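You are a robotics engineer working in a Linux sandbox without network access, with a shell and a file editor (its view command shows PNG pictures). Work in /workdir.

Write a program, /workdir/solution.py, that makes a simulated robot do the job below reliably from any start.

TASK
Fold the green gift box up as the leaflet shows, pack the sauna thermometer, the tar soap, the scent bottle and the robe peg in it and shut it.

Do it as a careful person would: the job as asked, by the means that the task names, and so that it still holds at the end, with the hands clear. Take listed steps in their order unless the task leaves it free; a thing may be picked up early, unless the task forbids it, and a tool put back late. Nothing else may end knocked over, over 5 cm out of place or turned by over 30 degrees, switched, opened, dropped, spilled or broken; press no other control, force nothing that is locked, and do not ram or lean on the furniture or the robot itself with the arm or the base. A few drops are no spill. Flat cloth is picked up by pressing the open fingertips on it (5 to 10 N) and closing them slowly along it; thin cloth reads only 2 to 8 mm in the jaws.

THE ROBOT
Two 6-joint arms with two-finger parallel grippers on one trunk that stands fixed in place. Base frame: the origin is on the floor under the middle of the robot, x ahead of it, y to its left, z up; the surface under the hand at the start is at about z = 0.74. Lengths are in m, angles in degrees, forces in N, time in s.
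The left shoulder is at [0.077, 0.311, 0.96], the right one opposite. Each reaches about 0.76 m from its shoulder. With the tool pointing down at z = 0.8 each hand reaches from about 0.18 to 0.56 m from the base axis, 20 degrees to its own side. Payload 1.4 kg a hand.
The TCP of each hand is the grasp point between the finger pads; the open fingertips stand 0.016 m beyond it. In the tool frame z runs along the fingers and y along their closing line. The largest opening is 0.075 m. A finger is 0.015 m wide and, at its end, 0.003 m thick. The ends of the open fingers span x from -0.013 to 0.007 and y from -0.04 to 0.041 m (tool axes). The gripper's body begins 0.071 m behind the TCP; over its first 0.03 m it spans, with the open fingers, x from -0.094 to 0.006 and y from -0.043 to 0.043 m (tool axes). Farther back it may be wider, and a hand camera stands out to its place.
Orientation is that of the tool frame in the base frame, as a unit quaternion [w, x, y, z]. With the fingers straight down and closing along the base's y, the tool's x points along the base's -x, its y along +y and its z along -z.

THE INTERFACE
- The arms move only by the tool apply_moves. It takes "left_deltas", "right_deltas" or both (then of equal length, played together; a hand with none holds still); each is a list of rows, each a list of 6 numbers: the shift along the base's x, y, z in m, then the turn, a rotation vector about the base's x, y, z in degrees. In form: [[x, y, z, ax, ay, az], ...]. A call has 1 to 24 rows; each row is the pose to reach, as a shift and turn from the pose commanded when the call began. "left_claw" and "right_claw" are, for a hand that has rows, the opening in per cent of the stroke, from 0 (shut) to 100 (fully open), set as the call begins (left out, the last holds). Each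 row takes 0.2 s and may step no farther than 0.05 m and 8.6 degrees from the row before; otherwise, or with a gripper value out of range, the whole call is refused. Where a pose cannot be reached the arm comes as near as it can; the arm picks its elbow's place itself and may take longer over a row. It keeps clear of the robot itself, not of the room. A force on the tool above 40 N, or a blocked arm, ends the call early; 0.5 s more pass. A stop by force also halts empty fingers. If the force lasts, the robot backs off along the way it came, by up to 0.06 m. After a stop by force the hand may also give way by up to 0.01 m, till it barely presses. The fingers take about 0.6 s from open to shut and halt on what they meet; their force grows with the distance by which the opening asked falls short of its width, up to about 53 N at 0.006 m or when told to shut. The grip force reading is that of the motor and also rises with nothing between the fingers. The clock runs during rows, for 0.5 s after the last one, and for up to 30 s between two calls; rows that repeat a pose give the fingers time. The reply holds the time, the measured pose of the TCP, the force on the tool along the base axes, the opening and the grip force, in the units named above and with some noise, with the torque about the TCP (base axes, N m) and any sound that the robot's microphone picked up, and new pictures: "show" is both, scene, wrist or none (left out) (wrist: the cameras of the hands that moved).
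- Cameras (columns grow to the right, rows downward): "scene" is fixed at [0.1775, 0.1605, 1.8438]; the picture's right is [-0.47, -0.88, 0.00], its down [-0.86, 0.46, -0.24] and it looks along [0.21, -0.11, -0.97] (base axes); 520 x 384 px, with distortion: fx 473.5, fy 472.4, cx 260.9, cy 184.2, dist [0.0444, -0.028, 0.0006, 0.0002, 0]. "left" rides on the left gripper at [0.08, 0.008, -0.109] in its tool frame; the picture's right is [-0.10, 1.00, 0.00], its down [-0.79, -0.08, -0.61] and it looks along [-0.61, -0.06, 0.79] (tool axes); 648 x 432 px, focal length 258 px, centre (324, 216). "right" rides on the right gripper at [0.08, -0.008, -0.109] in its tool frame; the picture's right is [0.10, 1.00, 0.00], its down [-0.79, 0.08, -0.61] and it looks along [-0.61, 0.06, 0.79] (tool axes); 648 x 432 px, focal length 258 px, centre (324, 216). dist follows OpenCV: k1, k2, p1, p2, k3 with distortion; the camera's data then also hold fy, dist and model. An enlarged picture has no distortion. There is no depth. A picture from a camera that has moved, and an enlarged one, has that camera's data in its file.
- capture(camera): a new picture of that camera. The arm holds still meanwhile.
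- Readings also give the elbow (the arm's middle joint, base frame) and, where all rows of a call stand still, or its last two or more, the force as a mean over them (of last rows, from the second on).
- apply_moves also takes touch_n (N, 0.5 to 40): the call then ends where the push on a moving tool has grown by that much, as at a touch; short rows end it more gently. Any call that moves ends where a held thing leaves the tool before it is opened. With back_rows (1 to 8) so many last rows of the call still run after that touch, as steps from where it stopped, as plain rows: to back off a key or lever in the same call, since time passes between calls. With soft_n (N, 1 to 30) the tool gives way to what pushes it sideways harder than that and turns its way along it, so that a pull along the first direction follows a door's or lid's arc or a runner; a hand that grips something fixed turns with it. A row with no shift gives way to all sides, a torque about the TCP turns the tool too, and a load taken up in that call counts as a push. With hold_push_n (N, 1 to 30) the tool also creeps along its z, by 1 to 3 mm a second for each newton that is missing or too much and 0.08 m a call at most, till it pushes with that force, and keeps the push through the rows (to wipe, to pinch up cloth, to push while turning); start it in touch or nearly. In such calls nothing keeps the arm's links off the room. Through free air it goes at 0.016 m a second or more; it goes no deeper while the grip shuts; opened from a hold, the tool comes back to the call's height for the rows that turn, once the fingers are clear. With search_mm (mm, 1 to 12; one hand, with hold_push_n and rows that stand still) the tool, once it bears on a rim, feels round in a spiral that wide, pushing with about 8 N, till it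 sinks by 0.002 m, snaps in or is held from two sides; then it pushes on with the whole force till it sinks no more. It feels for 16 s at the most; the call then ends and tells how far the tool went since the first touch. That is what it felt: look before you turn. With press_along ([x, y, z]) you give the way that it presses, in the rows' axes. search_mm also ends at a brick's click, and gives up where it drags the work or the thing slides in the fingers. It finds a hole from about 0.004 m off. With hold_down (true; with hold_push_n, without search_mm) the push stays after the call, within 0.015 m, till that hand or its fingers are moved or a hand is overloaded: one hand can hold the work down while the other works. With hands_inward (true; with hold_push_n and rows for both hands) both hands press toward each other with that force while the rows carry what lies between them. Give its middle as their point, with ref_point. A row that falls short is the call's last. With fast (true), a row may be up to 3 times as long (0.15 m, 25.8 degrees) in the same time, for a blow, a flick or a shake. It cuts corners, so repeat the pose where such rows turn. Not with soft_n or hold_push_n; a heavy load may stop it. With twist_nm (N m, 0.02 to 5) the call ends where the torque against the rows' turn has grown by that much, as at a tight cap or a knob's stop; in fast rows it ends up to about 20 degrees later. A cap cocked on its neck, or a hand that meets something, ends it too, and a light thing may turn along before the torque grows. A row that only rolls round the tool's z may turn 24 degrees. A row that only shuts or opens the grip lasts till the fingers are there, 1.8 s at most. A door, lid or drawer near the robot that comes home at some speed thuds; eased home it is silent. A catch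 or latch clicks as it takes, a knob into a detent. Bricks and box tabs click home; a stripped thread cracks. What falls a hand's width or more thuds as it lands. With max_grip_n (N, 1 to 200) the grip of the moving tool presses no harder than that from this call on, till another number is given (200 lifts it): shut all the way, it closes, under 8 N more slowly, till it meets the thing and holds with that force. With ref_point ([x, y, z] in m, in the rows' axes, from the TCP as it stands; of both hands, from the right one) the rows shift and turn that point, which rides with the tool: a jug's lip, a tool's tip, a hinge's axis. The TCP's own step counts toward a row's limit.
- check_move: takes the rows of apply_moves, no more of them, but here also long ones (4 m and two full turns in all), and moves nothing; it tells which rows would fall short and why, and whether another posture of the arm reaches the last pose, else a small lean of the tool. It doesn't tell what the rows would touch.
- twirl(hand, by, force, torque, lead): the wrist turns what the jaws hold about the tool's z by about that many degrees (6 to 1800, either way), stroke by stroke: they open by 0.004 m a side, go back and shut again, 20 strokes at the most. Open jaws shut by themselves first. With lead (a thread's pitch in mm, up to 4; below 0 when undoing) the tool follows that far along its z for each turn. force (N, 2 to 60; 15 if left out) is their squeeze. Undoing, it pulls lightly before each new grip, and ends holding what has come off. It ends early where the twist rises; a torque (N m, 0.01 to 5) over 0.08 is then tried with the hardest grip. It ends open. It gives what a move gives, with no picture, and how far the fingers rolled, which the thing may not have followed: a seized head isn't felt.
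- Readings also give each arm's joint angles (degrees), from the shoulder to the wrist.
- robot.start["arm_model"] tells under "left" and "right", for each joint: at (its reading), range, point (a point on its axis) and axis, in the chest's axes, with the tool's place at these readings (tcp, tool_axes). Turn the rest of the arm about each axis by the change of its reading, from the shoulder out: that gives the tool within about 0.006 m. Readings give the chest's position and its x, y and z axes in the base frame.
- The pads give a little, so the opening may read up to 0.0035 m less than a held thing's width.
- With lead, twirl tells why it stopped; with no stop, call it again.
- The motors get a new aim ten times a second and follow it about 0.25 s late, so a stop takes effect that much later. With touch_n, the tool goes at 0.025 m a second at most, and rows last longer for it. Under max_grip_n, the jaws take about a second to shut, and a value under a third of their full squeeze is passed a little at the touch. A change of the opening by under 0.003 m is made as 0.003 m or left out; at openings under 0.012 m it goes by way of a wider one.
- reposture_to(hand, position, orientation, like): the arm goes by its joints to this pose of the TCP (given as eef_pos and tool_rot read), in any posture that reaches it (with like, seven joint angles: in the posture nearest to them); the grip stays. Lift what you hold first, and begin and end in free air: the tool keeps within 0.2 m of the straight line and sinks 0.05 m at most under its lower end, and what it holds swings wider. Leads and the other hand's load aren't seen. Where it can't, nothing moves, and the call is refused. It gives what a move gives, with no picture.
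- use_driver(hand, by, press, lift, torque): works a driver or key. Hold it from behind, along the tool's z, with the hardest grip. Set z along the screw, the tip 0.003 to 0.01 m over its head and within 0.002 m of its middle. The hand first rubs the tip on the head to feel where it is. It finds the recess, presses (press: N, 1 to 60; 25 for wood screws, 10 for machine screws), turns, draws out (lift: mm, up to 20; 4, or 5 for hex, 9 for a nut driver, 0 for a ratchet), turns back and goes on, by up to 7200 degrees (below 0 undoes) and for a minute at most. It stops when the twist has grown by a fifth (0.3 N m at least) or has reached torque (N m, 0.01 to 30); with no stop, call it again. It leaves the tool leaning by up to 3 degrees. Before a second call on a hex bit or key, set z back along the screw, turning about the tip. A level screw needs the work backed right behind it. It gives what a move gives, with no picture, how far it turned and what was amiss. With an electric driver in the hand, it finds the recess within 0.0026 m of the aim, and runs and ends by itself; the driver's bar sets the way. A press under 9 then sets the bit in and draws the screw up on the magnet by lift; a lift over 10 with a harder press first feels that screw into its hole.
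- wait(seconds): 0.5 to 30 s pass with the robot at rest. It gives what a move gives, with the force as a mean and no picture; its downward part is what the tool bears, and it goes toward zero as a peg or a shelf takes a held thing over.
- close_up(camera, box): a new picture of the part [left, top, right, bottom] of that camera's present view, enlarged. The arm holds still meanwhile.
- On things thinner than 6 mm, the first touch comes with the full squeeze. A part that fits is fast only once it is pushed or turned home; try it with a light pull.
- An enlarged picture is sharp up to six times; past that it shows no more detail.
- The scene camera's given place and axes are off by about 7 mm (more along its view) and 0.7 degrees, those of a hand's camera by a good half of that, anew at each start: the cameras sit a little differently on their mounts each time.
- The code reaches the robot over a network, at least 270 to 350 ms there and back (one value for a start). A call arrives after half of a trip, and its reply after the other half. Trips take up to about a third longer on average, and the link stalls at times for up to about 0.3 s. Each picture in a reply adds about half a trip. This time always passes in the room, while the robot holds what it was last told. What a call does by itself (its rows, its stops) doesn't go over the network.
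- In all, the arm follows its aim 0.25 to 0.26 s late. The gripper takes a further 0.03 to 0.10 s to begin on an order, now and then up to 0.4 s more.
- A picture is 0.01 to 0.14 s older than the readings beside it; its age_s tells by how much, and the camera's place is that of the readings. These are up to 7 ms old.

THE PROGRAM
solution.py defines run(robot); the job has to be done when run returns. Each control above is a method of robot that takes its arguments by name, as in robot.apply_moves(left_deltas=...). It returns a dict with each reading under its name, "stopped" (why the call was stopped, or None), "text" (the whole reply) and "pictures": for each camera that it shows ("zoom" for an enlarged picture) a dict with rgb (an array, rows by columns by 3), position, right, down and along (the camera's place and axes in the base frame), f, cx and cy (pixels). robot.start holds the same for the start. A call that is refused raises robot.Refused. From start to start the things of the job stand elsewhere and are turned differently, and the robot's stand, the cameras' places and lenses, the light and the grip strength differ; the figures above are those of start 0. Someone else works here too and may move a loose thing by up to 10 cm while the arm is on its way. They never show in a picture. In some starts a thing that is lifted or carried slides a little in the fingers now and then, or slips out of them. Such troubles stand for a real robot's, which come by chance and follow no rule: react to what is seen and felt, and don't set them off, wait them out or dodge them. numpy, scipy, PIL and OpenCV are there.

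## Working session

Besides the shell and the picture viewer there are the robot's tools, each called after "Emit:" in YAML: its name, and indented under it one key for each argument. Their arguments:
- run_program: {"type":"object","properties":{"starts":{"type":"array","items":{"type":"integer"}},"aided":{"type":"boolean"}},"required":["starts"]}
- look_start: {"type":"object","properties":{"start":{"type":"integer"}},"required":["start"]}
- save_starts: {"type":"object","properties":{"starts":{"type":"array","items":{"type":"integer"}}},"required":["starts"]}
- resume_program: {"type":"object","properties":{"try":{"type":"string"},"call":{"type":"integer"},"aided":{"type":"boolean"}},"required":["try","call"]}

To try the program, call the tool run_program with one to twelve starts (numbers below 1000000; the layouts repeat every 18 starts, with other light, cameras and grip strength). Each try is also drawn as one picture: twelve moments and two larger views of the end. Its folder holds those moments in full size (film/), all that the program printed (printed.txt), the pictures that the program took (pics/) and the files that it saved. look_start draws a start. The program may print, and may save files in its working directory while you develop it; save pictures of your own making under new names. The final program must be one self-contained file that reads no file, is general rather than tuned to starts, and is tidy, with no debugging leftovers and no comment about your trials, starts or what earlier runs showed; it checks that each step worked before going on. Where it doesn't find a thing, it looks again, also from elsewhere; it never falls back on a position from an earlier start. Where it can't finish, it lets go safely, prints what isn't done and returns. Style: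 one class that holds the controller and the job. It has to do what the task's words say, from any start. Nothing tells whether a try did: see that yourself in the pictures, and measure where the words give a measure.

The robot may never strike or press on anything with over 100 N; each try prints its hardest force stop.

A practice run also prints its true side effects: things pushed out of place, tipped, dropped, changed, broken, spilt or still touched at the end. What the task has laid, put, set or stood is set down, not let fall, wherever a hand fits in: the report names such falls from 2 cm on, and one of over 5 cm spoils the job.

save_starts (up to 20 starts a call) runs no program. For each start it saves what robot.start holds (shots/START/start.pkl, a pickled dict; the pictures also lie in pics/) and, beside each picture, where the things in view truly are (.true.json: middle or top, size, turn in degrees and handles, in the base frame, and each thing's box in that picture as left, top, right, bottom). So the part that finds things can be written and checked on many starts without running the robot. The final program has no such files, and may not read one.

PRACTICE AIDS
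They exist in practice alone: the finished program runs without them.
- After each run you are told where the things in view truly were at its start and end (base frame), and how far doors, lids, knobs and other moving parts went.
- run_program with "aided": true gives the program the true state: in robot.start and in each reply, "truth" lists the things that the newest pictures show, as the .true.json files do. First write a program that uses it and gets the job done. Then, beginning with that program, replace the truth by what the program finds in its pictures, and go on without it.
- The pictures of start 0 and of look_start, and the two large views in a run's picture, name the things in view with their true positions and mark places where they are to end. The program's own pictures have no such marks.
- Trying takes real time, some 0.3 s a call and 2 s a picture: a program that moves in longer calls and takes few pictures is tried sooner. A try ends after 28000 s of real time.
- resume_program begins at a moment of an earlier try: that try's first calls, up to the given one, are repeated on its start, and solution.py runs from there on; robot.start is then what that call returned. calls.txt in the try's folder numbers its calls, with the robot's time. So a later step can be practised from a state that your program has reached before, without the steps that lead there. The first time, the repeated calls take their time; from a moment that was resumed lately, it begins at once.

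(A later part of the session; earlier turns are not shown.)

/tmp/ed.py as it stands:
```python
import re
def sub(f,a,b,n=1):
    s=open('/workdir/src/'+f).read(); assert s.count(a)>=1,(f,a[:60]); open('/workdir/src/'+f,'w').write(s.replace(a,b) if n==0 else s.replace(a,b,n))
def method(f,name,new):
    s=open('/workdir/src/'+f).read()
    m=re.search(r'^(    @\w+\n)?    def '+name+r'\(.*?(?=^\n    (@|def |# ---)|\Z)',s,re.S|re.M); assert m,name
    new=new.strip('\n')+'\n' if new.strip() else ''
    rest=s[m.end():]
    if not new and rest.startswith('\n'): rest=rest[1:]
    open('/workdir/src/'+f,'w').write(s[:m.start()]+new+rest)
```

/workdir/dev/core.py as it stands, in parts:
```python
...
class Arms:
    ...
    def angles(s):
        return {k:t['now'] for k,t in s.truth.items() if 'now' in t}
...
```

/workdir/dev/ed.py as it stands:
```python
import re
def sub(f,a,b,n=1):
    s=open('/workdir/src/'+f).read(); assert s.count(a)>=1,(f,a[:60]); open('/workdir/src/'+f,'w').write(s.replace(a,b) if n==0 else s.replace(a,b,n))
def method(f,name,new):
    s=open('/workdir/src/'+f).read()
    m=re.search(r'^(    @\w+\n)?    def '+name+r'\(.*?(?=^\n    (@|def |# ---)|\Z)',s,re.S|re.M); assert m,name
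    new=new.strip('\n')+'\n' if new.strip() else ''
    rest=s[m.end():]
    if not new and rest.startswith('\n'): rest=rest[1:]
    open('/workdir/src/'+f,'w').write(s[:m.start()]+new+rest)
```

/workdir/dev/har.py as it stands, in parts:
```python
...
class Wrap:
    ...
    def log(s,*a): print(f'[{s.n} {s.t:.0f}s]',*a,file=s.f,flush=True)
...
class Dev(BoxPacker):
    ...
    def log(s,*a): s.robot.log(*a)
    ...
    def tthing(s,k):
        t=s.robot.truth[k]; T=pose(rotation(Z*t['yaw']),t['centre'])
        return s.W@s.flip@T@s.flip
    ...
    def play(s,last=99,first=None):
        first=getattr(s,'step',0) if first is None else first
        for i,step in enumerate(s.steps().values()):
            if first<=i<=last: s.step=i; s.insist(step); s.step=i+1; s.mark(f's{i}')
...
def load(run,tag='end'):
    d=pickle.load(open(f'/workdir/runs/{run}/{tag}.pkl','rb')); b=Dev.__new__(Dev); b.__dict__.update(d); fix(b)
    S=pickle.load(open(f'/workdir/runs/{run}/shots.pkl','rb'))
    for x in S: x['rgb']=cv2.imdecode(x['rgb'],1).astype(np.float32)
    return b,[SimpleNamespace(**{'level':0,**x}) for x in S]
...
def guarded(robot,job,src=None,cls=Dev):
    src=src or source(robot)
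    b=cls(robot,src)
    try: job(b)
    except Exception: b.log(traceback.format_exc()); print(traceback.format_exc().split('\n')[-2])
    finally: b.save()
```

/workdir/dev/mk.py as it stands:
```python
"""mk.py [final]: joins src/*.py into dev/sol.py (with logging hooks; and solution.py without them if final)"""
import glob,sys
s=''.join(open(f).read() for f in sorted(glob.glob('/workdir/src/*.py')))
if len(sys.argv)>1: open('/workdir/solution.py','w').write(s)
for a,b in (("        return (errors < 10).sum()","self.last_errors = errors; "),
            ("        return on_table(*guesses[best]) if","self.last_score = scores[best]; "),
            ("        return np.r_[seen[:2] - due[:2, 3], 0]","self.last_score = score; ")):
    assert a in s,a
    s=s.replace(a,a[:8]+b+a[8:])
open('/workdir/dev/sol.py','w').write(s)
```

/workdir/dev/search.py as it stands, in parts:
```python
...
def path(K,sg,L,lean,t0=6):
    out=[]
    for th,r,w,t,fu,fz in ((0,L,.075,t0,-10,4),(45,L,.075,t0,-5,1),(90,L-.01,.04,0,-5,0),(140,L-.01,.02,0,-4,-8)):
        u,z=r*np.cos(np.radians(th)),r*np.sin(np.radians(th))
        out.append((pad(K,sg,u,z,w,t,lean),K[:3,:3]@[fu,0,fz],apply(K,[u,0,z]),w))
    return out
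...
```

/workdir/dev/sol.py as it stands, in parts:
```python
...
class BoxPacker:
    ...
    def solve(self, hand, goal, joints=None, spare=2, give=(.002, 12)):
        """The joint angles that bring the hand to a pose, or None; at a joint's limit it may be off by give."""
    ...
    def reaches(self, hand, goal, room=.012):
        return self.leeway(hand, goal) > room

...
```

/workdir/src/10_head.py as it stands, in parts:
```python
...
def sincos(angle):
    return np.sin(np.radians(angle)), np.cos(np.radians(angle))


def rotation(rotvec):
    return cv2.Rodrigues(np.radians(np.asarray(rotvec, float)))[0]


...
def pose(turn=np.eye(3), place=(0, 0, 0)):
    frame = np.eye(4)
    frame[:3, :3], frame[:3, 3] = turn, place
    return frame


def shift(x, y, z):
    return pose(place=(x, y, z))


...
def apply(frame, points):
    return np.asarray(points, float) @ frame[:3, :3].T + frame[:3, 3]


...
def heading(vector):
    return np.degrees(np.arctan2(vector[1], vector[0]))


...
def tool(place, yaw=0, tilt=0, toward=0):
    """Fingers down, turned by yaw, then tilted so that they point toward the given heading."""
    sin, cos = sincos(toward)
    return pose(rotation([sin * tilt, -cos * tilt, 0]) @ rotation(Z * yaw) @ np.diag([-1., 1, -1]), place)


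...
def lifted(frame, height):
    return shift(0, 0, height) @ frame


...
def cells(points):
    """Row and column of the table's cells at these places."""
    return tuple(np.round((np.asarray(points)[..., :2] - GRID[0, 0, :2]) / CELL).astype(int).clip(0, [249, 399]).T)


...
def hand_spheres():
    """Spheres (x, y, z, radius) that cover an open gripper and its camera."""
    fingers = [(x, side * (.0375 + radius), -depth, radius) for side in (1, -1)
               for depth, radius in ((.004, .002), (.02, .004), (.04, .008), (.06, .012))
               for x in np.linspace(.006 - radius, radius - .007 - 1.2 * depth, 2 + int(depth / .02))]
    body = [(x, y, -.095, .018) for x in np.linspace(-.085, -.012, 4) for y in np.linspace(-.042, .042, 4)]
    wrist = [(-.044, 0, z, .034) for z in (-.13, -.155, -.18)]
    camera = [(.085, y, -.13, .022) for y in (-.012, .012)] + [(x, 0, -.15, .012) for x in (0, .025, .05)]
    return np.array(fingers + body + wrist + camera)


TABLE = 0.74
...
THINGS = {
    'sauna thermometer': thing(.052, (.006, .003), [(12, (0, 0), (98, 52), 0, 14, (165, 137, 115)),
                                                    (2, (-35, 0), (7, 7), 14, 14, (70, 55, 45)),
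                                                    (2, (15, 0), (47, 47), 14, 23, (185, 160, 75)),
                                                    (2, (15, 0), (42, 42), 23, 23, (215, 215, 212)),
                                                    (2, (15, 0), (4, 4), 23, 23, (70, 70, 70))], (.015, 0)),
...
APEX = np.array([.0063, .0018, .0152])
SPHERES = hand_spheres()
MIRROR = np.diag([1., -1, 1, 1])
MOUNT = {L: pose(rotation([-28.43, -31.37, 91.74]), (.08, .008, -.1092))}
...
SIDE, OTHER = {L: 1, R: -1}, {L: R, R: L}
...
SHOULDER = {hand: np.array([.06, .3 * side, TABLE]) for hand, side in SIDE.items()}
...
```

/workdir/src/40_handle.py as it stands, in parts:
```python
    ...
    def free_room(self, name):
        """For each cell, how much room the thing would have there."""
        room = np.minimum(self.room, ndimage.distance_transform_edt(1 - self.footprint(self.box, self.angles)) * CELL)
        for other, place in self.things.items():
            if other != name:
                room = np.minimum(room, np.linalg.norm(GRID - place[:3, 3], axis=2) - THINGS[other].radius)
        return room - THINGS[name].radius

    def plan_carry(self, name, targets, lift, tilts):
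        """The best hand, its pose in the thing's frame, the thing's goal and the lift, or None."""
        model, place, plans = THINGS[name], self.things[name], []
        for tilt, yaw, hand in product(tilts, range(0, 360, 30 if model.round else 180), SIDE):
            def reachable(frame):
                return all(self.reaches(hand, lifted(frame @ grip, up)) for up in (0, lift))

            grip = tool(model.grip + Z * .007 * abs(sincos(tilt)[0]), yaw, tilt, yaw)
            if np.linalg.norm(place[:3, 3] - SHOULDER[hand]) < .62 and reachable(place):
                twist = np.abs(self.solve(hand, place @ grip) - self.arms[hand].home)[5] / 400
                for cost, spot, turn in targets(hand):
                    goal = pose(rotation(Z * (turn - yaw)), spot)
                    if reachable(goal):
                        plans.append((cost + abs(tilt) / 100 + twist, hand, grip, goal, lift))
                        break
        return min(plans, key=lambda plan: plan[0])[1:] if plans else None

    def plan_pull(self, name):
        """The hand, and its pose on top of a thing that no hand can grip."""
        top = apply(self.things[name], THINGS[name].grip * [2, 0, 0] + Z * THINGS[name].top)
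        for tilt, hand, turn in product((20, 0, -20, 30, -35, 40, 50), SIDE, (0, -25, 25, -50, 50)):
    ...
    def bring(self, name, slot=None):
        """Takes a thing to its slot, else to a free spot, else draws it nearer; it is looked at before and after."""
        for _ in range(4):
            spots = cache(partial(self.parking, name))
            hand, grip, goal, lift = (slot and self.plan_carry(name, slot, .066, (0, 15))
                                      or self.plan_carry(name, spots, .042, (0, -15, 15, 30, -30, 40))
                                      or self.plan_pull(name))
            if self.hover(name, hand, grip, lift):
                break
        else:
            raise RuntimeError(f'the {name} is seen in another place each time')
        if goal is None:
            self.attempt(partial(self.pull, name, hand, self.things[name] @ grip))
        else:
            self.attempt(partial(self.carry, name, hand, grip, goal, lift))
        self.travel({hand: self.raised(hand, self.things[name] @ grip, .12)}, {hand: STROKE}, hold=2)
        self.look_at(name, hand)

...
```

```bash
cd /workdir; python3 - <<'E'
import sys; sys.path.insert(0,'dev')
from ed import *
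method('40_handle.py','plan_carry','''
    def plan_carry(self, name, targets, lift, tilts):
        """The best hand, its pose in the thing's frame, the thing's goal and the lift, or None."""
        model, place, room, plans = THINGS[name], self.things[name], self.free_room(name), []
        for tilt, yaw, hand in product(tilts, range(0, 360, 30 if model.round else 180), SIDE):
            def reachable(frame):
                camera = apply(frame @ grip, CAMERA)
                return ((camera[2] > TABLE + .075 or room[cells(camera)] > 0)
                        and all(self.reaches(hand, lifted(frame @ grip, up)) for up in (0, lift)))

            grip = tool(model.grip + Z * .007 * abs(sincos(tilt)[0]), yaw, tilt, yaw)
            if np.linalg.norm(place[:3, 3] - SHOULDER[hand]) < .7 and reachable(place):
                twist = np.abs(self.solve(hand, place @ grip) - self.arms[hand].home)[5] / 400
                for cost, spot, turn in targets(hand):
                    goal = pose(rotation(Z * (turn - yaw)), spot)
                    if reachable(goal):
                        plans.append((cost + abs(tilt) / 100 + twist, hand, grip, goal, lift))
                        break
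        return min(plans, key=lambda plan: plan[0])[1:] if plans else None
''')
sub('40_handle.py',"(0, -15, 15, 30, -30, 40))","(0, -15, 15, 30, -30, 40, 48))")
sub('10_head.py',"""    camera = [(.085, y, -.13, .022) for y in (-.012, .012)] + [(x, 0, -.15, .012) for x in (0, .025, .05)]
""","""    camera = [(*CAMERA + Y * y, .022) for y in (-.012, .012)] + [(x, 0, -.15, .012) for x in (0, .025, .05)]
""")
sub('10_head.py',"""SPHERES = hand_spheres()
""","""CAMERA = np.array([.085, 0, -.13])
SPHERES = hand_spheres()
""")
E
python3 dev/mk.py; cat > /tmp/r.py <<'E'
import sys,time; sys.path.insert(0,'/workdir/dev')
from har import *
for k in THINGS:
  print(k,[round(float(apply(tool(THINGS[k].grip+Z*.007*abs(sincos(t)[0]),0,t,0),CAMERA)[2]),3) for t in (15,30,40,48)])
b,S=load('127_start283','s14')
for dx,dy in ((0,0),(.005,.005),(.01,0),(.05,0),(.1,0),(.07,-.07),(0,-.1),(0,.03)):
    n='robe peg'; p=b.things[n]; b.things[n]=shift(dx,dy,0)@p; t=time.time()
    r=b.plan_carry(n,cache(partial(b.parking,n)),.042,(0,-15,15,30,-30,40,48))
    print(dx,dy,r and (r[0],round(np.degrees(np.arccos(-r[1][2,2]))),round(heading((b.things[n]@r[1])[:,2])),r[2][:2,3]),round(time.time()-t,1)); b.things[n]=p
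E
python3 /tmp/r.py; grep -c "pull4" runs/1[12]*/log.txt | grep -v ":0"; grep -B1 -h "pull40" runs/1[12]*/log.txt | grep thing
```

```text
sauna thermometer [0.108, 0.077, 0.052, 0.032]
tar soap [0.112, 0.081, 0.056, 0.036]
scent bottle [0.111, 0.08, 0.055, 0.035]
robe peg [0.121, 0.09, 0.065, 0.045]
0 0 ('right', 48, 30, array([ 0.46, -0.42])) 0.2
0.005 0.005 None 0.2
0.01 0 ('right', 48, 30, array([ 0.46, -0.42])) 0.2
0.05 0 None 0.1
0.1 0 None 0.2
0.07 -0.07 ('right', 40, -30, array([ 0.46, -0.42])) 0.2
0 -0.1 ('right', 30, -30, array([ 0.46, -0.42])) 0.2
0 0.03 None 0.2
runs/127_start283/log.txt:4
runs/127_start284/log.txt:2
[504 1222s] thing be peg 1 0.84 err -2,-3,-8 at 0.62,-0.39 tilt 0
[515 1249s] thing be peg 1 0.81 err -1,-1,39 at 0.62,-0.40 tilt 0
[439 1060s] thing ometer 1 0.87 err 3,3,3 at 0.69,0.17 tilt 0
```

```bash
cd /workdir; sed -i 's/range(0, 360, 30 if model.round else 180), SIDE/range(0, 360, 15 if model.round else 180), SIDE/' src/40_handle.py; python3 dev/mk.py; python3 /tmp/r.py | tail -8
cat > solution.py <<'E'
import sys; sys.path.insert(0,'/workdir/dev')
from har import *
class T(Dev):
    def sweep(s,name,end):
        d=s.__dict__.setdefault('swept',set())
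        if name not in d and name!='flap':
            d.add(name); end-=(10 if 'wing' in name else 18)
        s.log('SWEEP',name,round(s.angles[name]),round(end))
        super().sweep(name,end)
    def plan_carry(s,name,targets,lift,tilts):
        d=s.__dict__.setdefault('pulled',set())
        if s.step>=12 and name not in d and np.linalg.norm(s.things[name][:2,3]-SHOULDER[L if s.things[name][1,3]>0 else R][:2])>.44: return None
        return super().plan_carry(name,targets,lift,tilts)
    def pull(s,name,hand,touch):
        s.pulled.add(name); a=s.things[name][:2,3]; super().pull(name,hand,touch); s.log('PULL',name,a,s.things[name][:2,3],'tilt',round(np.degrees(np.arccos(-touch[2,2]))),'true',s.tthing(name)[:2,3])
def run(robot): guarded(robot, lambda b:b.play(15), cls=T)
E
```

```text
0 0 ('right', 40, 45, array([ 0.46, -0.42])) 0.4
0.005 0.005 ('right', 40, 45, array([ 0.46, -0.42])) 0.4
0.01 0 ('right', 40, 45, array([ 0.46, -0.42])) 0.4
0.05 0 ('right', 48, 45, array([ 0.46, -0.42])) 0.3
0.1 0 None 0.3
0.07 -0.07 ('right', 40, -30, array([ 0.46, -0.42])) 0.4
0 -0.1 ('right', 30, -30, array([ 0.46, -0.42])) 0.5
0 0.03 None 0.3
```

Emit:
run_program:
  starts: [306,307,308,309,310,311,312,313]
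  aided: true

```text
start 306: the program ran to its end; ended at 1369 s after 562 calls; force stops 0; side effects: none; picture: runs/128_start306/film.png
truly, at the start (base frame, m): green gift box middle [0.347, 0.009, 0.741], turned -166.0 degrees; sauna thermometer middle [0.52, 0.206, 0.752], turned 115.0 degrees; green gift box inside top [0.348, 0.008, 0.743], turned -166.0 degrees; tar soap middle [0.466, 0.365, 0.752], turned -55.0 degrees; scent bottle middle [0.255, -0.38, 0.752], turned -120.0 degrees; robe peg middle [0.385, -0.379, 0.755], turned 104.0 degrees; green gift box right back ear middle [0.25, -0.123, 0.741], turned to 0.0 degrees (shut 90.0, open 0.0); green gift box back wall middle [0.372, -0.094, 0.741], turned to -0.0 degrees (shut 90.0, open 0.0); green gift box right lid wing middle [0.285, -0.222, 0.741], turned to 0.0 degrees (shut 90.0, open 0.0); green gift box lid middle [0.396, -0.191, 0.741], turned to 0.0 degrees (shut 90.0, open 0.0); green gift box right side middle [0.225, -0.021, 0.741], turned to 0.0 degrees (shut 90.0, open 0.0); green gift box lid flap middle [0.419, -0.284, 0.741], turned to 0.0 degrees (shut 90.0, open 0.0); green gift box left back ear middle [0.494, -0.063, 0.741], turned to 0.0 degrees (shut 90.0, open 0.0); green gift box left lid wing middle [0.509, -0.167, 0.741], turned to 0.0 degrees (shut 90.0, open 0.0); green gift box left side middle [0.469, 0.039, 0.741], turned to 0.0 degrees (shut 90.0, open 0.0); green gift box right front ear middle [0.2, 0.084, 0.741], turned to -0.0 degrees (shut 90.0, open 0.0)
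truly, at the end (base frame, m): green gift box middle [0.349, 0.007, 0.741], turned -179.0 degrees; sauna thermometer middle [0.398, 0.009, 0.755], turned 92.0 degrees; green gift box inside top [0.349, 0.005, 0.743], turned -179.0 degrees; tar soap middle [0.338, -0.019, 0.755], turned -89.0 degrees; scent bottle middle [0.287, 0.003, 0.755], turned -88.0 degrees; robe peg middle [0.334, 0.042, 0.758], turned 145.0 degrees; green gift box wall top middle [0.348, 0.086, 0.79], turned to 86.2 degrees (shut 90.0, open 0.0); green gift box inner wall middle [0.348, 0.082, 0.766], turned to 92.9 degrees (shut 90.0, open 0.0); green gift box front wall middle [0.348, 0.089, 0.766], turned to 89.4 degrees (shut 90.0, open 0.0); green gift box lid flap middle [0.354, -0.285, 0.758], turned to 59.5 degrees (shut 90.0, open 0.0); green gift box right side middle [0.249, 0.006, 0.766], turned to 91.5 degrees (shut 90.0, open 0.0); green gift box left side middle [0.451, 0.009, 0.766], turned to 89.9 degrees (shut 90.0, open 0.0); green gift box lid middle [0.352, -0.199, 0.742], turned to -0.0 degrees (shut 90.0, open 0.0); green gift box left lid wing middle [0.446, -0.201, 0.76], turned to 101.5 degrees (shut 90.0, open 0.0); green gift box right lid wing middle [0.259, -0.204, 0.76], turned to 101.4 degrees (shut 90.0, open 0.0); green gift box right back ear middle [0.277, -0.071, 0.765], turned to 92.3 degrees (shut 90.0, open 0.0)
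truly, parts that move: green gift box right back ear turns from 90 (shut) to 0 (open) degrees: 0 at the start, -78.9 to 163.2 on the way, 92.3 at the end; green gift box back wall turns from 90 (shut) to 0 (open) degrees: -0 at the start, -1.5 to 0.3 on the way, 0 at the end; green gift box right lid wing turns from 90 (shut) to 0 (open) degrees: 0 at the start, 0 to 172 on the way, 101.4 at the end; green gift box lid turns from 90 (shut) to 0 (open) degrees: 0 at the start, -0.2 to 1.1 on the way, -0 at the end; green gift box right side turns from 90 (shut) to 0 (open) degrees: 0 at the start, 0 to 161.5 on the way, 91.5 at the end; green gift box lid flap turns from 90 (shut) to 0 (open) degrees: 0 at the start, 0 to 105.1 on the way, 59.5 at the end; green gift box left back ear turns from 90 (shut) to 0 (open) degrees: 0 at the start, -41.1 to 155.1 on the way, 87.4 at the end; green gift box left lid wing turns from 90 (shut) to 0 (open) degrees: 0 at the start, 0 to 172 on the way, 101.5 at the end

start 307: the program ran to its end; ended at 1355 s after 595 calls; force stops 0; side effects: none; picture: runs/128_start307/film.png
truly, at the start (base frame, m): green gift box middle [0.334, -0.017, 0.741], turned -4.0 degrees; sauna thermometer middle [0.341, 0.368, 0.752], turned 136.0 degrees; green gift box inside top [0.334, -0.016, 0.743], turned -4.0 degrees; tar soap middle [0.502, 0.288, 0.752], turned 4.0 degrees; scent bottle middle [0.358, -0.509, 0.752], turned -128.0 degrees; robe peg middle [0.424, -0.341, 0.755], turned -98.0 degrees; green gift box lid middle [0.346, 0.189, 0.741], turned to 0.0 degrees (shut 90.0, open 0.0); green gift box back wall middle [0.34, 0.088, 0.741], turned to -0.0 degrees (shut 90.0, open 0.0); green gift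 box left lid wing middle [0.231, 0.199, 0.741], turned to 0.0 degrees (shut 90.0, open 0.0); green gift box left back ear middle [0.215, 0.095, 0.741], turned to 0.0 degrees (shut 90.0, open 0.0); green gift box lid flap middle [0.352, 0.285, 0.741], turned to 0.0 degrees (shut 90.0, open 0.0); green gift box right lid wing middle [0.462, 0.185, 0.741], turned to 0.0 degrees (shut 90.0, open 0.0); green gift box right back ear middle [0.465, 0.08, 0.741], turned to 0.0 degrees (shut 90.0, open 0.0); green gift box left side middle [0.208, -0.01, 0.741], turned to 0.0 degrees (shut 90.0, open 0.0); green gift box wall top middle [0.325, -0.15, 0.741], turned to -0.0 degrees (shut 90.0, open 0.0); green gift box front wall middle [0.327, -0.123, 0.741], turned to -0.0 degrees (shut 90.0, open 0.0)
truly, at the end (base frame, m): green gift box middle [0.345, -0.018, 0.741], turned -2.0 degrees; sauna thermometer middle [0.392, -0.013, 0.755], turned 87.0 degrees; green gift box inside top [0.345, -0.016, 0.743], turned -2.0 degrees; tar soap middle [0.331, 0.009, 0.755], turned -92.0 degrees; scent bottle middle [0.28, -0.014, 0.755], turned 88.0 degrees; robe peg middle [0.324, -0.052, 0.758], turned -75.0 degrees; green gift box wall top middle [0.342, -0.096, 0.79], turned to 86.3 degrees (shut 90.0, open 0.0); green gift box inner wall middle [0.342, -0.092, 0.766], turned to 92.8 degrees (shut 90.0, open 0.0); green gift box front wall middle [0.342, -0.099, 0.766], turned to 89.4 degrees (shut 90.0, open 0.0); green gift box lid flap middle [0.356, 0.275, 0.758], turned to 57.6 degrees (shut 90.0, open 0.0); green gift box lid middle [0.353, 0.188, 0.742], turned to -0.1 degrees (shut 90.0, open 0.0); green gift box left side middle [0.244, -0.014, 0.766], turned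 to 91.5 degrees (shut 90.0, open 0.0); green gift box left lid wing middle [0.259, 0.195, 0.76], turned to 100.9 degrees (shut 90.0, open 0.0); green gift box right lid wing middle [0.448, 0.188, 0.76], turned to 93.7 degrees (shut 90.0, open 0.0); green gift box right side middle [0.446, -0.022, 0.766], turned to 89.1 degrees (shut 90.0, open 0.0); green gift box left back ear middle [0.274, 0.063, 0.765], turned to 91.5 degrees (shut 90.0, open 0.0)
truly, parts that move: green gift box lid turns from 90 (shut) to 0 (open) degrees: 0 at the start, -0.2 to 1.1 on the way, -0.1 at the end; green gift box back wall turns from 90 (shut) to 0 (open) degrees: -0 at the start, -1.4 to 0.4 on the way, 0 at the end; green gift box left lid wing turns from 90 (shut) to 0 (open) degrees: 0 at the start, 0 to 172 on the way, 100.9 at the end; green gift box left back ear turns from 90 (shut) to 0 (open) degrees: 0 at the start, -78.9 to 162.5 on the way, 91.5 at the end; green gift box lid flap turns from 90 (shut) to 0 (open) degrees: 0 at the start, 0 to 102.9 on the way, 57.6 at the end; green gift box right lid wing turns from 90 (shut) to 0 (open) degrees: 0 at the start, 0 to 161.4 on the way, 93.7 at the end; green gift box right back ear turns from 90 (shut) to 0 (open) degrees: 0 at the start, -36.5 to 154.4 on the way, 85 at the end; green gift box left side turns from 90 (shut) to 0 (open) degrees: 0 at the start, 0 to 161.4 on the way, 91.5 at the end

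start 308: the program ran to its end; ended at 1406 s after 589 calls; force stops 0; side effects: none; picture: runs/128_start308/film.png
truly, at the start (base frame, m): green gift box middle [0.35, 0.085, 0.741], turned 165.0 degrees; sauna thermometer middle [0.409, 0.457, 0.752], turned -136.0 degrees; green gift box inside top [0.349, 0.083, 0.743], turned 165.0 degrees; tar soap middle [0.53, 0.381, 0.752], turned 133.0 degrees; scent bottle middle [0.516, -0.092, 0.752], turned -89.0 degrees; robe peg middle [0.389, -0.323, 0.755], turned -73.0 degrees; green gift box right front ear middle [0.255, 0.221, 0.741], turned to -0.0 degrees (shut 90.0, open 0.0); green gift box wall top middle [0.383, 0.214, 0.741], turned to -0.0 degrees (shut 90.0, open 0.0); green gift box inner wall middle [0.39, 0.24, 0.741], turned to -0.0 degrees (shut 90.0, open 0.0); green gift box front wall middle [0.376, 0.187, 0.741], turned to -0.0 degrees (shut 90.0, open 0.0); green gift box right side middle [0.228, 0.117, 0.741], turned to 0.0 degrees (shut 90.0, open 0.0); green gift box lid flap middle [0.273, -0.207, 0.741], turned to 0.0 degrees (shut 90.0, open 0.0); green gift box left front ear middle [0.498, 0.157, 0.741], turned to -0.0 degrees (shut 90.0, open 0.0); green gift box left side middle [0.471, 0.053, 0.741], turned to 0.0 degrees (shut 90.0, open 0.0); green gift box right back ear middle [0.201, 0.015, 0.741], turned to 0.0 degrees (shut 90.0, open 0.0); green gift box back wall middle [0.323, -0.017, 0.741], turned to -0.0 degrees (shut 90.0, open 0.0)
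truly, at the end (base frame, m): green gift box middle [0.356, 0.009, 0.741], turned -179.0 degrees; sauna thermometer middle [0.404, 0.012, 0.755], turned 91.0 degrees; green gift box inside top [0.356, 0.007, 0.743], turned -179.0 degrees; tar soap middle [0.345, -0.018, 0.755], turned 91.0 degrees; scent bottle middle [0.295, 0.004, 0.755], turned -88.0 degrees; robe peg middle [0.342, 0.043, 0.758], turned -45.0 degrees; green gift box wall top middle [0.354, 0.087, 0.79], turned to 88.3 degrees (shut 90.0, open 0.0); green gift box inner wall middle [0.354, 0.084, 0.766], turned to 90.8 degrees (shut 90.0, open 0.0); green gift box front wall middle [0.354, 0.091, 0.766], turned to 89.4 degrees (shut 90.0, open 0.0); green gift box lid flap middle [0.363, -0.284, 0.758], turned to 58.7 degrees (shut 90.0, open 0.0); green gift box right side middle [0.255, 0.007, 0.766], turned to 91.5 degrees (shut 90.0, open 0.0); green gift box lid middle [0.361, -0.197, 0.742], turned to -0.0 degrees (shut 90.0, open 0.0); green gift box left side middle [0.457, 0.011, 0.766], turned to 91.5 degrees (shut 90.0, open 0.0); green gift box left lid wing middle [0.454, -0.198, 0.76], turned to 101.0 degrees (shut 90.0, open 0.0); green gift box right lid wing middle [0.267, -0.203, 0.76], turned to 101.2 degrees (shut 90.0, open 0.0); green gift box right back ear middle [0.284, -0.07, 0.765], turned to 92.2 degrees (shut 90.0, open 0.0)
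truly, parts that move: green gift box right front ear turns from 90 (shut) to 0 (open) degrees: -0 at the start, -78.9 to 162.3 on the way, 89.6 at the end; green gift box wall top turns from 90 (shut) to 0 (open) degrees: -0 at the start, -0.2 to 97.8 on the way, 88.3 at the end; green gift box inner wall turns from 90 (shut) to 0 (open) degrees: -0 at the start, -0 to 108.5 on the way, 90.8 at the end; green gift box front wall turns from 90 (shut) to 0 (open) degrees: -0 at the start, -1.2 to 90.7 on the way, 89.4 at the end; green gift box right side turns from 90 (shut) to 0 (open) degrees: 0 at the start, 0 to 161.5 on the way, 91.5 at the end; green gift box lid flap turns from 90 (shut) to 0 (open) degrees: 0 at the start, 0 to 104.8 on the way, 58.7 at the end; green gift box left front ear turns from 90 (shut) to 0 (open) degrees: -0 at the start, -78 to 164.3 on the way, 89.6 at the end; green gift box left side turns from 90 (shut) to 0 (open) degrees: 0 at the start, 0 to 160.7 on the way, 91.5 at the end

start 309: the program ran to its end; ended at 1480 s after 636 calls; force stops 0; side effects: none; picture: runs/128_start309/film.png
truly, at the start (base frame, m): green gift box middle [0.283, 0.064, 0.741], turned 171.0 degrees; sauna thermometer middle [0.444, 0.355, 0.752], turned -81.0 degrees; green gift box inside top [0.283, 0.063, 0.743], turned 171.0 degrees; tar soap middle [0.264, 0.345, 0.752], turned 167.0 degrees; scent bottle middle [0.508, -0.36, 0.752], turned 28.0 degrees; robe peg middle [0.347, -0.393, 0.755], turned -178.0 degrees; green gift box front wall middle [0.299, 0.169, 0.741], turned to -0.0 degrees (shut 90.0, open 0.0); green gift box wall top middle [0.303, 0.196, 0.741], turned to -0.0 degrees (shut 90.0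, open 0.0); green gift box inner wall middle [0.307, 0.223, 0.741], turned to -0.0 degrees (shut 90.0, open 0.0); green gift box left front ear middle [0.423, 0.152, 0.741], turned to -0.0 degrees (shut 90.0, open 0.0); green gift box left side middle [0.407, 0.046, 0.741], turned to 0.0 degrees (shut 90.0, open 0.0); green gift box back wall middle [0.267, -0.04, 0.741], turned to -0.0 degrees (shut 90.0, open 0.0); green gift box left back ear middle [0.391, -0.058, 0.741], turned to 0.0 degrees (shut 90.0, open 0.0); green gift box lid middle [0.252, -0.14, 0.741], turned to 0.0 degrees (shut 90.0, open 0.0); green gift box lid flap middle [0.238, -0.234, 0.741], turned to 0.0 degrees (shut 90.0, open 0.0); leaflet middle [0.604, -0.034, 0.873], turned -82.0 degrees
truly, at the end (base frame, m): green gift box middle [0.352, -0.003, 0.741], turned 179.0 degrees; sauna thermometer middle [0.399, -0.004, 0.755], turned 89.0 degrees; green gift box inside top [0.352, -0.004, 0.743], turned 179.0 degrees; tar soap middle [0.339, -0.031, 0.755], turned 87.0 degrees; scent bottle middle [0.288, -0.009, 0.755], turned 90.0 degrees; robe peg middle [0.334, 0.034, 0.758], turned -138.0 degrees; green gift box wall top middle [0.354, 0.076, 0.79], turned to 86.4 degrees (shut 90.0, open 0.0); green gift box inner wall middle [0.353, 0.072, 0.766], turned to 92.7 degrees (shut 90.0, open 0.0); green gift box front wall middle [0.354, 0.079, 0.766], turned to 89.4 degrees (shut 90.0, open 0.0); green gift box lid flap middle [0.347, -0.296, 0.758], turned to 57.7 degrees (shut 90.0, open 0.0); green gift box right side middle [0.251, -0.001, 0.766], turned to 91.0 degrees (shut 90.0, open 0.0); green gift box left side middle [0.453, -0.004, 0.766], turned to 91.5 degrees (shut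 90.0, open 0.0); green gift box lid middle [0.349, -0.209, 0.741], turned to -0.0 degrees (shut 90.0, open 0.0); green gift box left lid wing middle [0.444, -0.213, 0.76], turned to 94.2 degrees (shut 90.0, open 0.0); green gift box right lid wing middle [0.253, -0.21, 0.76], turned to 92.6 degrees (shut 90.0, open 0.0); green gift box right back ear middle [0.277, -0.079, 0.765], turned to 91.4 degrees (shut 90.0, open 0.0)
truly, parts that move: green gift box front wall turns from 90 (shut) to 0 (open) degrees: -0 at the start, -0.8 to 90.7 on the way, 89.4 at the end; green gift box wall top turns from 90 (shut) to 0 (open) degrees: -0 at the start, -0.4 to 97.8 on the way, 86.4 at the end; green gift box inner wall turns from 90 (shut) to 0 (open) degrees: -0 at the start, -0.8 to 110.9 on the way, 92.7 at the end; green gift box left front ear turns from 90 (shut) to 0 (open) degrees: -0 at the start, -76.4 to 163.5 on the way, 89.6 at the end; green gift box left side turns from 90 (shut) to 0 (open) degrees: 0 at the start, 0 to 160.2 on the way, 91.5 at the end; green gift box back wall turns from 90 (shut) to 0 (open) degrees: -0 at the start, -1.4 to 0.3 on the way, 0 at the end; green gift box left back ear turns from 90 (shut) to 0 (open) degrees: 0 at the start, -76.3 to 160.5 on the way, 90.3 at the end; green gift box lid turns from 90 (shut) to 0 (open) degrees: 0 at the start, -0.2 to 1.1 on the way, -0 at the end

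start 310: the program ran to its end; ended at 1474 s after 617 calls; force stops 0; side effects: none; picture: runs/128_start310/film.png
truly, at the start (base frame, m): green gift box middle [0.392, -0.123, 0.741], turned 171.0 degrees; sauna thermometer middle [0.467, 0.199, 0.752], turned -40.0 degrees; green gift box inside top [0.392, -0.125, 0.743], turned 171.0 degrees; tar soap middle [0.35, 0.219, 0.752], turned 15.0 degrees; scent bottle middle [0.566, -0.317, 0.752], turned 102.0 degrees; robe peg middle [0.469, -0.534, 0.755], turned 0.0 degrees; green gift box right front ear middle [0.284, 0.002, 0.741], turned to -0.0 degrees (shut 90.0, open 0.0); green gift box right side middle [0.268, -0.104, 0.741], turned to 0.0 degrees (shut 90.0, open 0.0); green gift box lid middle [0.361, -0.327, 0.741], turned to 0.0 degrees (shut 90.0, open 0.0); green gift box back wall middle [0.376, -0.228, 0.741], turned to -0.0 degrees (shut 90.0, open 0.0); green gift box wall top middle [0.412, 0.008, 0.741], turned to -0.0 degrees (shut 90.0, open 0.0); green gift box front wall middle [0.408, -0.019, 0.741], turned to -0.0 degrees (shut 90.0, open 0.0); green gift box inner wall middle [0.416, 0.035, 0.741], turned to -0.0 degrees (shut 90.0, open 0.0); green gift box right lid wing middle [0.246, -0.313, 0.741], turned to 0.0 degrees (shut 90.0, open 0.0); green gift box right back ear middle [0.252, -0.208, 0.741], turned to 0.0 degrees (shut 90.0, open 0.0); green gift box lid flap middle [0.347, -0.422, 0.741], turned to 0.0 degrees (shut 90.0, open 0.0)
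truly, at the end (base frame, m): green gift box middle [0.356, 0.02, 0.741], turned -177.0 degrees; sauna thermometer middle [0.404, 0.014, 0.755], turned -87.0 degrees; green gift box inside top [0.356, 0.018, 0.743], turned -177.0 degrees; tar soap middle [0.344, -0.011, 0.755], turned -90.0 degrees; scent bottle middle [0.292, 0.011, 0.755], turned -86.0 degrees; robe peg middle [0.335, 0.053, 0.758], turned 27.0 degrees; green gift box wall top middle [0.352, 0.098, 0.79], turned to 86.9 degrees (shut 90.0, open 0.0); green gift box inner wall middle [0.352, 0.094, 0.766], turned to 92.2 degrees (shut 90.0, open 0.0); green gift box front wall middle [0.351, 0.101, 0.766], turned to 89.4 degrees (shut 90.0, open 0.0); green gift box lid flap middle [0.372, -0.273, 0.758], turned to 56.9 degrees (shut 90.0, open 0.0); green gift box right side middle [0.255, 0.014, 0.766], turned to 90.5 degrees (shut 90.0, open 0.0); green gift box lid middle [0.367, -0.186, 0.742], turned to -0.0 degrees (shut 90.0, open 0.0); green gift box left side middle [0.457, 0.025, 0.766], turned to 91.5 degrees (shut 90.0, open 0.0); green gift box left lid wing middle [0.461, -0.184, 0.76], turned to 101.2 degrees (shut 90.0, open 0.0); green gift box right lid wing middle [0.274, -0.195, 0.76], turned to 101.4 degrees (shut 90.0, open 0.0); green gift box right back ear middle [0.286, -0.061, 0.765], turned to 94.0 degrees (shut 90.0, open 0.0)
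truly, parts that move: green gift box right front ear turns from 90 (shut) to 0 (open) degrees: -0 at the start, -78.9 to 165.8 on the way, 89.6 at the end; green gift box right side turns from 90 (shut) to 0 (open) degrees: 0 at the start, 0 to 161.4 on the way, 90.5 at the end; green gift box lid turns from 90 (shut) to 0 (open) degrees: 0 at the start, -0.3 to 1.1 on the way, -0 at the end; green gift box back wall turns from 90 (shut) to 0 (open) degrees: -0 at the start, -1.4 to 0.3 on the way, 0 at the end; green gift box wall top turns from 90 (shut) to 0 (open) degrees: -0 at the start, -0.3 to 97 on the way, 86.9 at the end; green gift box front wall turns from 90 (shut) to 0 (open) degrees: -0 at the start, -1.1 to 90.7 on the way, 89.4 at the end; green gift box inner wall turns from 90 (shut) to 0 (open) degrees: -0 at the start, -0 to 111.3 on the way, 92.2 at the end; green gift box right lid wing turns from 90 (shut) to 0 (open) degrees: 0 at the start, 0 to 172 on the way, 101.4 at the end

start 311: the program ran to its end; ended at 1344 s after 567 calls; force stops 0; side effects: none; picture: runs/128_start311/film.png
truly, at the start (base frame, m): green gift box middle [0.439, 0.141, 0.741], turned 165.0 degrees; sauna thermometer middle [0.452, 0.487, 0.752], turned 131.0 degrees; green gift box inside top [0.438, 0.139, 0.743], turned 165.0 degrees; tar soap middle [0.349, 0.497, 0.752], turned -70.0 degrees; scent bottle middle [0.321, -0.305, 0.752], turned -9.0 degrees; robe peg middle [0.513, -0.332, 0.755], turned -39.0 degrees; green gift box right front ear middle [0.346, 0.278, 0.741], turned to -0.0 degrees (shut 90.0, open 0.0); green gift box lid flap middle [0.358, -0.151, 0.741], turned to 0.0 degrees (shut 90.0, open 0.0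); green gift box inner wall middle [0.481, 0.295, 0.741], turned to -0.0 degrees (shut 90.0, open 0.0); green gift box right side middle [0.318, 0.174, 0.741], turned to 0.0 degrees (shut 90.0, open 0.0); green gift box wall top middle [0.474, 0.269, 0.741], turned to -0.0 degrees (shut 90.0, open 0.0); green gift box left lid wing middle [0.494, -0.092, 0.741], turned to 0.0 degrees (shut 90.0, open 0.0); green gift box front wall middle [0.467, 0.243, 0.741], turned to -0.0 degrees (shut 90.0, open 0.0); green gift box lid middle [0.384, -0.058, 0.741], turned to 0.0 degrees (shut 90.0, open 0.0)
truly, at the end (base frame, m): green gift box middle [0.363, 0.001, 0.741], turned -180.0 degrees; sauna thermometer middle [0.41, 0.0, 0.755], turned 90.0 degrees; green gift box inside top [0.363, -0.001, 0.743], turned -180.0 degrees; tar soap middle [0.351, -0.028, 0.755], turned 89.0 degrees; scent bottle middle [0.301, -0.005, 0.755], turned 90.0 degrees; robe peg middle [0.349, 0.037, 0.758], turned -11.0 degrees; green gift box wall top middle [0.363, 0.08, 0.79], turned to 86.7 degrees (shut 90.0, open 0.0); green gift box inner wall middle [0.363, 0.076, 0.766], turned to 92.4 degrees (shut 90.0, open 0.0); green gift box front wall middle [0.363, 0.083, 0.766], turned to 89.4 degrees (shut 90.0, open 0.0); green gift box lid flap middle [0.363, -0.292, 0.758], turned to 56.6 degrees (shut 90.0, open 0.0); green gift box right side middle [0.262, 0.001, 0.766], turned to 91.5 degrees (shut 90.0, open 0.0); green gift box left side middle [0.464, 0.001, 0.766], turned to 91.5 degrees (shut 90.0, open 0.0); green gift box lid middle [0.363, -0.205, 0.742], turned to -0.1 degrees (shut 90.0, open 0.0); green gift box left lid wing middle [0.457, -0.208, 0.76], turned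 to 101.3 degrees (shut 90.0, open 0.0); green gift box right lid wing middle [0.267, -0.208, 0.76], turned to 92.0 degrees (shut 90.0, open 0.0); green gift box right back ear middle [0.289, -0.076, 0.765], turned to 91.3 degrees (shut 90.0, open 0.0)
truly, parts that move: green gift box right front ear turns from 90 (shut) to 0 (open) degrees: -0 at the start, -78.9 to 163.4 on the way, 89.6 at the end; green gift box lid flap turns from 90 (shut) to 0 (open) degrees: 0 at the start, 0 to 100.7 on the way, 56.6 at the end; green gift box inner wall turns from 90 (shut) to 0 (open) degrees: -0 at the start, -0.2 to 109.9 on the way, 92.4 at the end; green gift box right side turns from 90 (shut) to 0 (open) degrees: 0 at the start, 0 to 161.3 on the way, 91.5 at the end; green gift box wall top turns from 90 (shut) to 0 (open) degrees: -0 at the start, -0.3 to 98.1 on the way, 86.7 at the end; green gift box left lid wing turns from 90 (shut) to 0 (open) degrees: 0 at the start, 0 to 172 on the way, 101.3 at the end; green gift box front wall turns from 90 (shut) to 0 (open) degrees: -0 at the start, -1.2 to 90.7 on the way, 89.4 at the end; green gift box lid turns from 90 (shut) to 0 (open) degrees: 0 at the start, -0.2 to 1.1 on the way, -0.1 at the end

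start 312: the program ran to its end; ended at 1539 s after 660 calls; force stops 0; side effects: none; picture: runs/128_start312/film.png
truly, at the start (base frame, m): green gift box middle [0.339, 0.028, 0.741], turned -161.0 degrees; sauna thermometer middle [0.472, 0.338, 0.752], turned 115.0 degrees; green gift box inside top [0.339, 0.026, 0.743], turned -161.0 degrees; tar soap middle [0.53, 0.205, 0.752], turned -64.0 degrees; scent bottle middle [0.543, -0.381, 0.752], turned 51.0 degrees; robe peg middle [0.35, -0.356, 0.755], turned -102.0 degrees; green gift box right back ear middle [0.255, -0.113, 0.741], turned to 0.0 degrees (shut 90.0, open 0.0); green gift box right side middle [0.22, -0.013, 0.741], turned to 0.0 degrees (shut 90.0, open 0.0); green gift box right lid wing middle [0.298, -0.208, 0.741], turned to 0.0 degrees (shut 90.0, open 0.0); green gift box back wall middle [0.373, -0.072, 0.741], turned to -0.0 degrees (shut 90.0, open 0.0); green gift box lid middle [0.406, -0.167, 0.741], turned to 0.0 degrees (shut 90.0, open 0.0); green gift box right front ear middle [0.185, 0.088, 0.741], turned to -0.0 degrees (shut 90.0, open 0.0); green gift box front wall middle [0.304, 0.128, 0.741], turned to -0.0 degrees (shut 90.0, open 0.0); green gift box lid flap middle [0.438, -0.258, 0.741], turned to 0.0 degrees (shut 90.0, open 0.0); green gift box left back ear middle [0.492, -0.031, 0.741], turned to 0.0 degrees (shut 90.0, open 0.0); green gift box wall top middle [0.295, 0.154, 0.741], turned to -0.0 degrees (shut 90.0, open 0.0)
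truly, at the end (base frame, m): green gift box middle [0.348, 0.001, 0.741], turned 180.0 degrees; sauna thermometer middle [0.396, 0.0, 0.755], turned 89.0 degrees; green gift box inside top [0.348, -0.001, 0.743], turned 180.0 degrees; tar soap middle [0.335, -0.027, 0.755], turned -91.0 degrees; scent bottle middle [0.287, -0.003, 0.755], turned 89.0 degrees; robe peg middle [0.337, 0.033, 0.758], turned -84.0 degrees; green gift box wall top middle [0.349, 0.079, 0.79], turned to 83.4 degrees (shut 90.0, open 0.0); green gift box inner wall middle [0.349, 0.076, 0.767], turned to 95.7 degrees (shut 90.0, open 0.0); green gift box front wall middle [0.349, 0.083, 0.766], turned to 89.4 degrees (shut 90.0, open 0.0); green gift box lid flap middle [0.347, -0.292, 0.758], turned to 57.6 degrees (shut 90.0, open 0.0); green gift box right side middle [0.247, 0.001, 0.766], turned to 91.5 degrees (shut 90.0, open 0.0); green gift box left side middle [0.449, 0.0, 0.766], turned to 91.5 degrees (shut 90.0, open 0.0); green gift box lid middle [0.347, -0.205, 0.742], turned to -0.1 degrees (shut 90.0, open 0.0); green gift box left lid wing middle [0.441, -0.209, 0.76], turned to 101.1 degrees (shut 90.0, open 0.0); green gift box right lid wing middle [0.251, -0.208, 0.76], turned to 92.9 degrees (shut 90.0, open 0.0); green gift box right back ear middle [0.274, -0.076, 0.765], turned to 91.4 degrees (shut 90.0, open 0.0)
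truly, parts that move: green gift box right back ear turns from 90 (shut) to 0 (open) degrees: 0 at the start, -78.9 to 162.3 on the way, 91.4 at the end; green gift box right side turns from 90 (shut) to 0 (open) degrees: 0 at the start, 0 to 161.6 on the way, 91.5 at the end; green gift box right lid wing turns from 90 (shut) to 0 (open) degrees: 0 at the start, 0 to 160.8 on the way, 92.9 at the end; green gift box back wall turns from 90 (shut) to 0 (open) degrees: -0 at the start, -1.5 to 0.4 on the way, 0 at the end; green gift box lid turns from 90 (shut) to 0 (open) degrees: 0 at the start, -0.3 to 1.1 on the way, -0.1 at the end; green gift box right front ear turns from 90 (shut) to 0 (open) degrees: -0 at the start, -78.9 to 160.9 on the way, 89.6 at the end; green gift box front wall turns from 90 (shut) to 0 (open) degrees: -0 at the start, -1.6 to 90.7 on the way, 89.4 at the end; green gift box lid flap turns from 90 (shut) to 0 (open) degrees: 0 at the start, 0 to 102.7 on the way, 57.6 at the end

start 313: the program ran to its end; ended at 1463 s after 620 calls; force stops 1, the hardest at 40 N; side effects: none; picture: runs/128_start313/film.png
truly, at the start (base frame, m): green gift box middle [0.347, 0.041, 0.741], turned -173.0 degrees; sauna thermometer middle [0.426, 0.404, 0.752], turned -173.0 degrees; green gift box inside top [0.347, 0.04, 0.743], turned -173.0 degrees; tar soap middle [0.325, 0.31, 0.752], turned -125.0 degrees; scent bottle middle [0.332, -0.353, 0.752], turned 179.0 degrees; robe peg middle [0.576, -0.272, 0.755], turned 136.0 degrees; green gift box inner wall middle [0.328, 0.2, 0.741], turned to -0.0 degrees (shut 90.0, open 0.0); green gift box wall top middle [0.331, 0.174, 0.741], turned to -0.0 degrees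 (shut 90.0, open 0.0); green gift box front wall middle [0.334, 0.146, 0.741], turned to -0.0 degrees (shut 90.0, open 0.0); green gift box left front ear middle [0.459, 0.162, 0.741], turned to -0.0 degrees (shut 90.0, open 0.0); green gift box right front ear middle [0.21, 0.134, 0.741], turned to -0.0 degrees (shut 90.0, open 0.0); green gift box left side middle [0.471, 0.056, 0.741], turned to 0.0 degrees (shut 90.0, open 0.0); green gift box right side middle [0.222, 0.027, 0.741], turned to 0.0 degrees (shut 90.0, open 0.0); green gift box lid flap middle [0.381, -0.259, 0.741], turned to 0.0 degrees (shut 90.0, open 0.0); green gift box back wall middle [0.359, -0.064, 0.741], turned to -0.0 degrees (shut 90.0, open 0.0); green gift box left back ear middle [0.483, -0.049, 0.741], turned to 0.0 degrees (shut 90.0, open 0.0)
truly, at the end (base frame, m): green gift box middle [0.365, 0.001, 0.741], turned 179.0 degrees; sauna thermometer middle [0.411, 0.0, 0.755], turned 89.0 degrees; green gift box inside top [0.365, -0.001, 0.743], turned 179.0 degrees; tar soap middle [0.353, -0.027, 0.755], turned 88.0 degrees; scent bottle middle [0.303, -0.003, 0.755], turned -90.0 degrees; robe peg middle [0.349, 0.034, 0.758], turned -140.0 degrees; green gift box wall top middle [0.366, 0.079, 0.79], turned to 86.0 degrees (shut 90.0, open 0.0); green gift box inner wall middle [0.366, 0.075, 0.766], turned to 93.2 degrees (shut 90.0, open 0.0); green gift box front wall middle [0.366, 0.083, 0.766], turned to 89.4 degrees (shut 90.0, open 0.0); green gift box lid flap middle [0.362, -0.292, 0.758], turned to 58.3 degrees (shut 90.0, open 0.0); green gift box left side middle [0.466, 0.0, 0.766], turned to 91.5 degrees (shut 90.0, open 0.0); green gift box lid middle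 [0.363, -0.205, 0.742], turned to -0.1 degrees (shut 90.0, open 0.0); green gift box right side middle [0.264, 0.002, 0.766], turned to 91.4 degrees (shut 90.0, open 0.0); green gift box left lid wing middle [0.459, -0.21, 0.76], turned to 92.4 degrees (shut 90.0, open 0.0); green gift box right lid wing middle [0.269, -0.207, 0.76], turned to 101.0 degrees (shut 90.0, open 0.0); green gift box left back ear middle [0.438, -0.077, 0.765], turned to 92.1 degrees (shut 90.0, open 0.0)
truly, parts that move: green gift box inner wall turns from 90 (shut) to 0 (open) degrees: -0 at the start, -0.1 to 108.5 on the way, 93.2 at the end; green gift box wall top turns from 90 (shut) to 0 (open) degrees: -0 at the start, -0.3 to 97.5 on the way, 86 at the end; green gift box front wall turns from 90 (shut) to 0 (open) degrees: -0 at the start, -1.7 to 90.6 on the way, 89.4 at the end; green gift box left front ear turns from 90 (shut) to 0 (open) degrees: -0 at the start, -77.6 to 163 on the way, 89.6 at the end; green gift box right front ear turns from 90 (shut) to 0 (open) degrees: -0 at the start, -78.9 to 161.8 on the way, 89.6 at the end; green gift box left side turns from 90 (shut) to 0 (open) degrees: 0 at the start, 0 to 160.6 on the way, 91.5 at the end; green gift box right side turns from 90 (shut) to 0 (open) degrees: 0 at the start, 0 to 161.2 on the way, 91.4 at the end; green gift box lid flap turns from 90 (shut) to 0 (open) degrees: 0 at the start, 0 to 103.2 on the way, 58.3 at the end
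```

```bash
cd /workdir; tools/sm 128 | grep -v "^==" | head -20; for d in runs/128_*; do echo "== $(basename $d)"; grep -h "SWEEP\|PULL" $d/log.txt | sed 's/^\[[0-9]* [0-9]*s\] //; s/SWEEP //' | tr '\n' ';' | sed 's/;PULL/\nPULL/g'; echo; done
```

```text
[524 1200s] TROUBLE stopped in row 1 (left hand): the held thing left the tool | carry:1361>travel:665>send:615
[147 366s] TROUBLE stopped in row 7 (left hand): the arm was blocked (hand on something outside) | fold:1587>sweep:9>sweep:1556>step:1527>send:615
[164 397s] TROUBLE stopped in row 7 (left hand): the arm was blocked (hand on something outside) | fold:1587>sweep:9>sweep:1556>step:1527>send:615
[565 1324s] TROUBLE stopped in row 5 (left hand): the held thing left the tool | carry:1360>send:615
[154 384s] TROUBLE stopped in row 7 (left hand): the arm was blocked (hand on something outside) | fold:1587>sweep:9>sweep:1556>step:1527>send:615
[131 327s] TROUBLE stopped in row 7 (left hand): the arm was blocked (hand on something outside) | fold:1587>sweep:9>sweep:1556>step:1527>send:615
[150 370s] TROUBLE stopped in row 7 (left hand): the arm was blocked (hand on something outside) | fold:1587>sweep:9>sweep:1556>step:1527>send:615
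[87 233s] TROUBLE stopped in row 7 (left hand): the held thing left the tool | carry:1361>travel:665>send:615
[104 267s] TROUBLE stopped in row 1 (left hand): the held thing left the tool | carry:1361>travel:665>send:615
[180 432s] TROUBLE stopped in row 7 (left hand): the arm was blocked (hand on something outside) | fold:1587>sweep:9>sweep:1556>step:1527>send:615
[231 547s] TROUBLE stopped in row 1 (right hand): the force on the tool passed its limit at 40 N (the readings are from after the stop) | fold:1582>nip:1499>send:615
== 128_start306
far side 11 141;near side 15 141;near side 82 172;far wing 10 154;far wing 92 172;near wing 11 152;near wing 91 170;flap 12 98;
== 128_start307
far side 12 141;near side 15 141;near side 82 172;far wing 13 154;near wing 13 152;near wing 88 172;flap 14 98;
== 128_start308
far side 13 141;far side 74 172;near side 16 141;near side 82 172;far wing 13 154;far wing 90 172;near wing 13 152;near wing 91 171;flap 13 98;
== 128_start309
far side 12 141;far side 73 172;near side 17 141;near side 82 172;far wing 7 154;near wing 6 152;flap 14 98;
== 128_start310
far side 13 141;far side 73 172;near side 16 141;near side 82 172;far wing 14 154;far wing 91 172;near wing 16 152;near wing 91 171;flap 12 98
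PULL sauna thermometer [0.4975 0.4582] [0.4675 0.4062] tilt 20 true [0.4706 0.4056]
PULL robe peg [ 0.4301 -0.5583] [ 0.4301 -0.4983] tilt 20 true [ 0.429  -0.5386];
== 128_start311
far side 12 141;far side 74 172;near side 11 141;near side 83 172;far wing 13 154;far wing 91 172;near wing 13 152;flap 13 98;
== 128_start312
far side 13 141;far side 74 172;near side 14 141;near side 83 172;far wing 13 154;far wing 90 172;near wing 13 152;flap 12 98
PULL scent bottle [ 0.5444 -0.3853] [ 0.4578 -0.4353] tilt 20 true [ 0.4574 -0.4284];
== 128_start313
far side 13 141;far side 74 172;near side 15 141;near side 82 172;far wing 11 154;near wing 11 152;near wing 90 172;flap 13 98;
```

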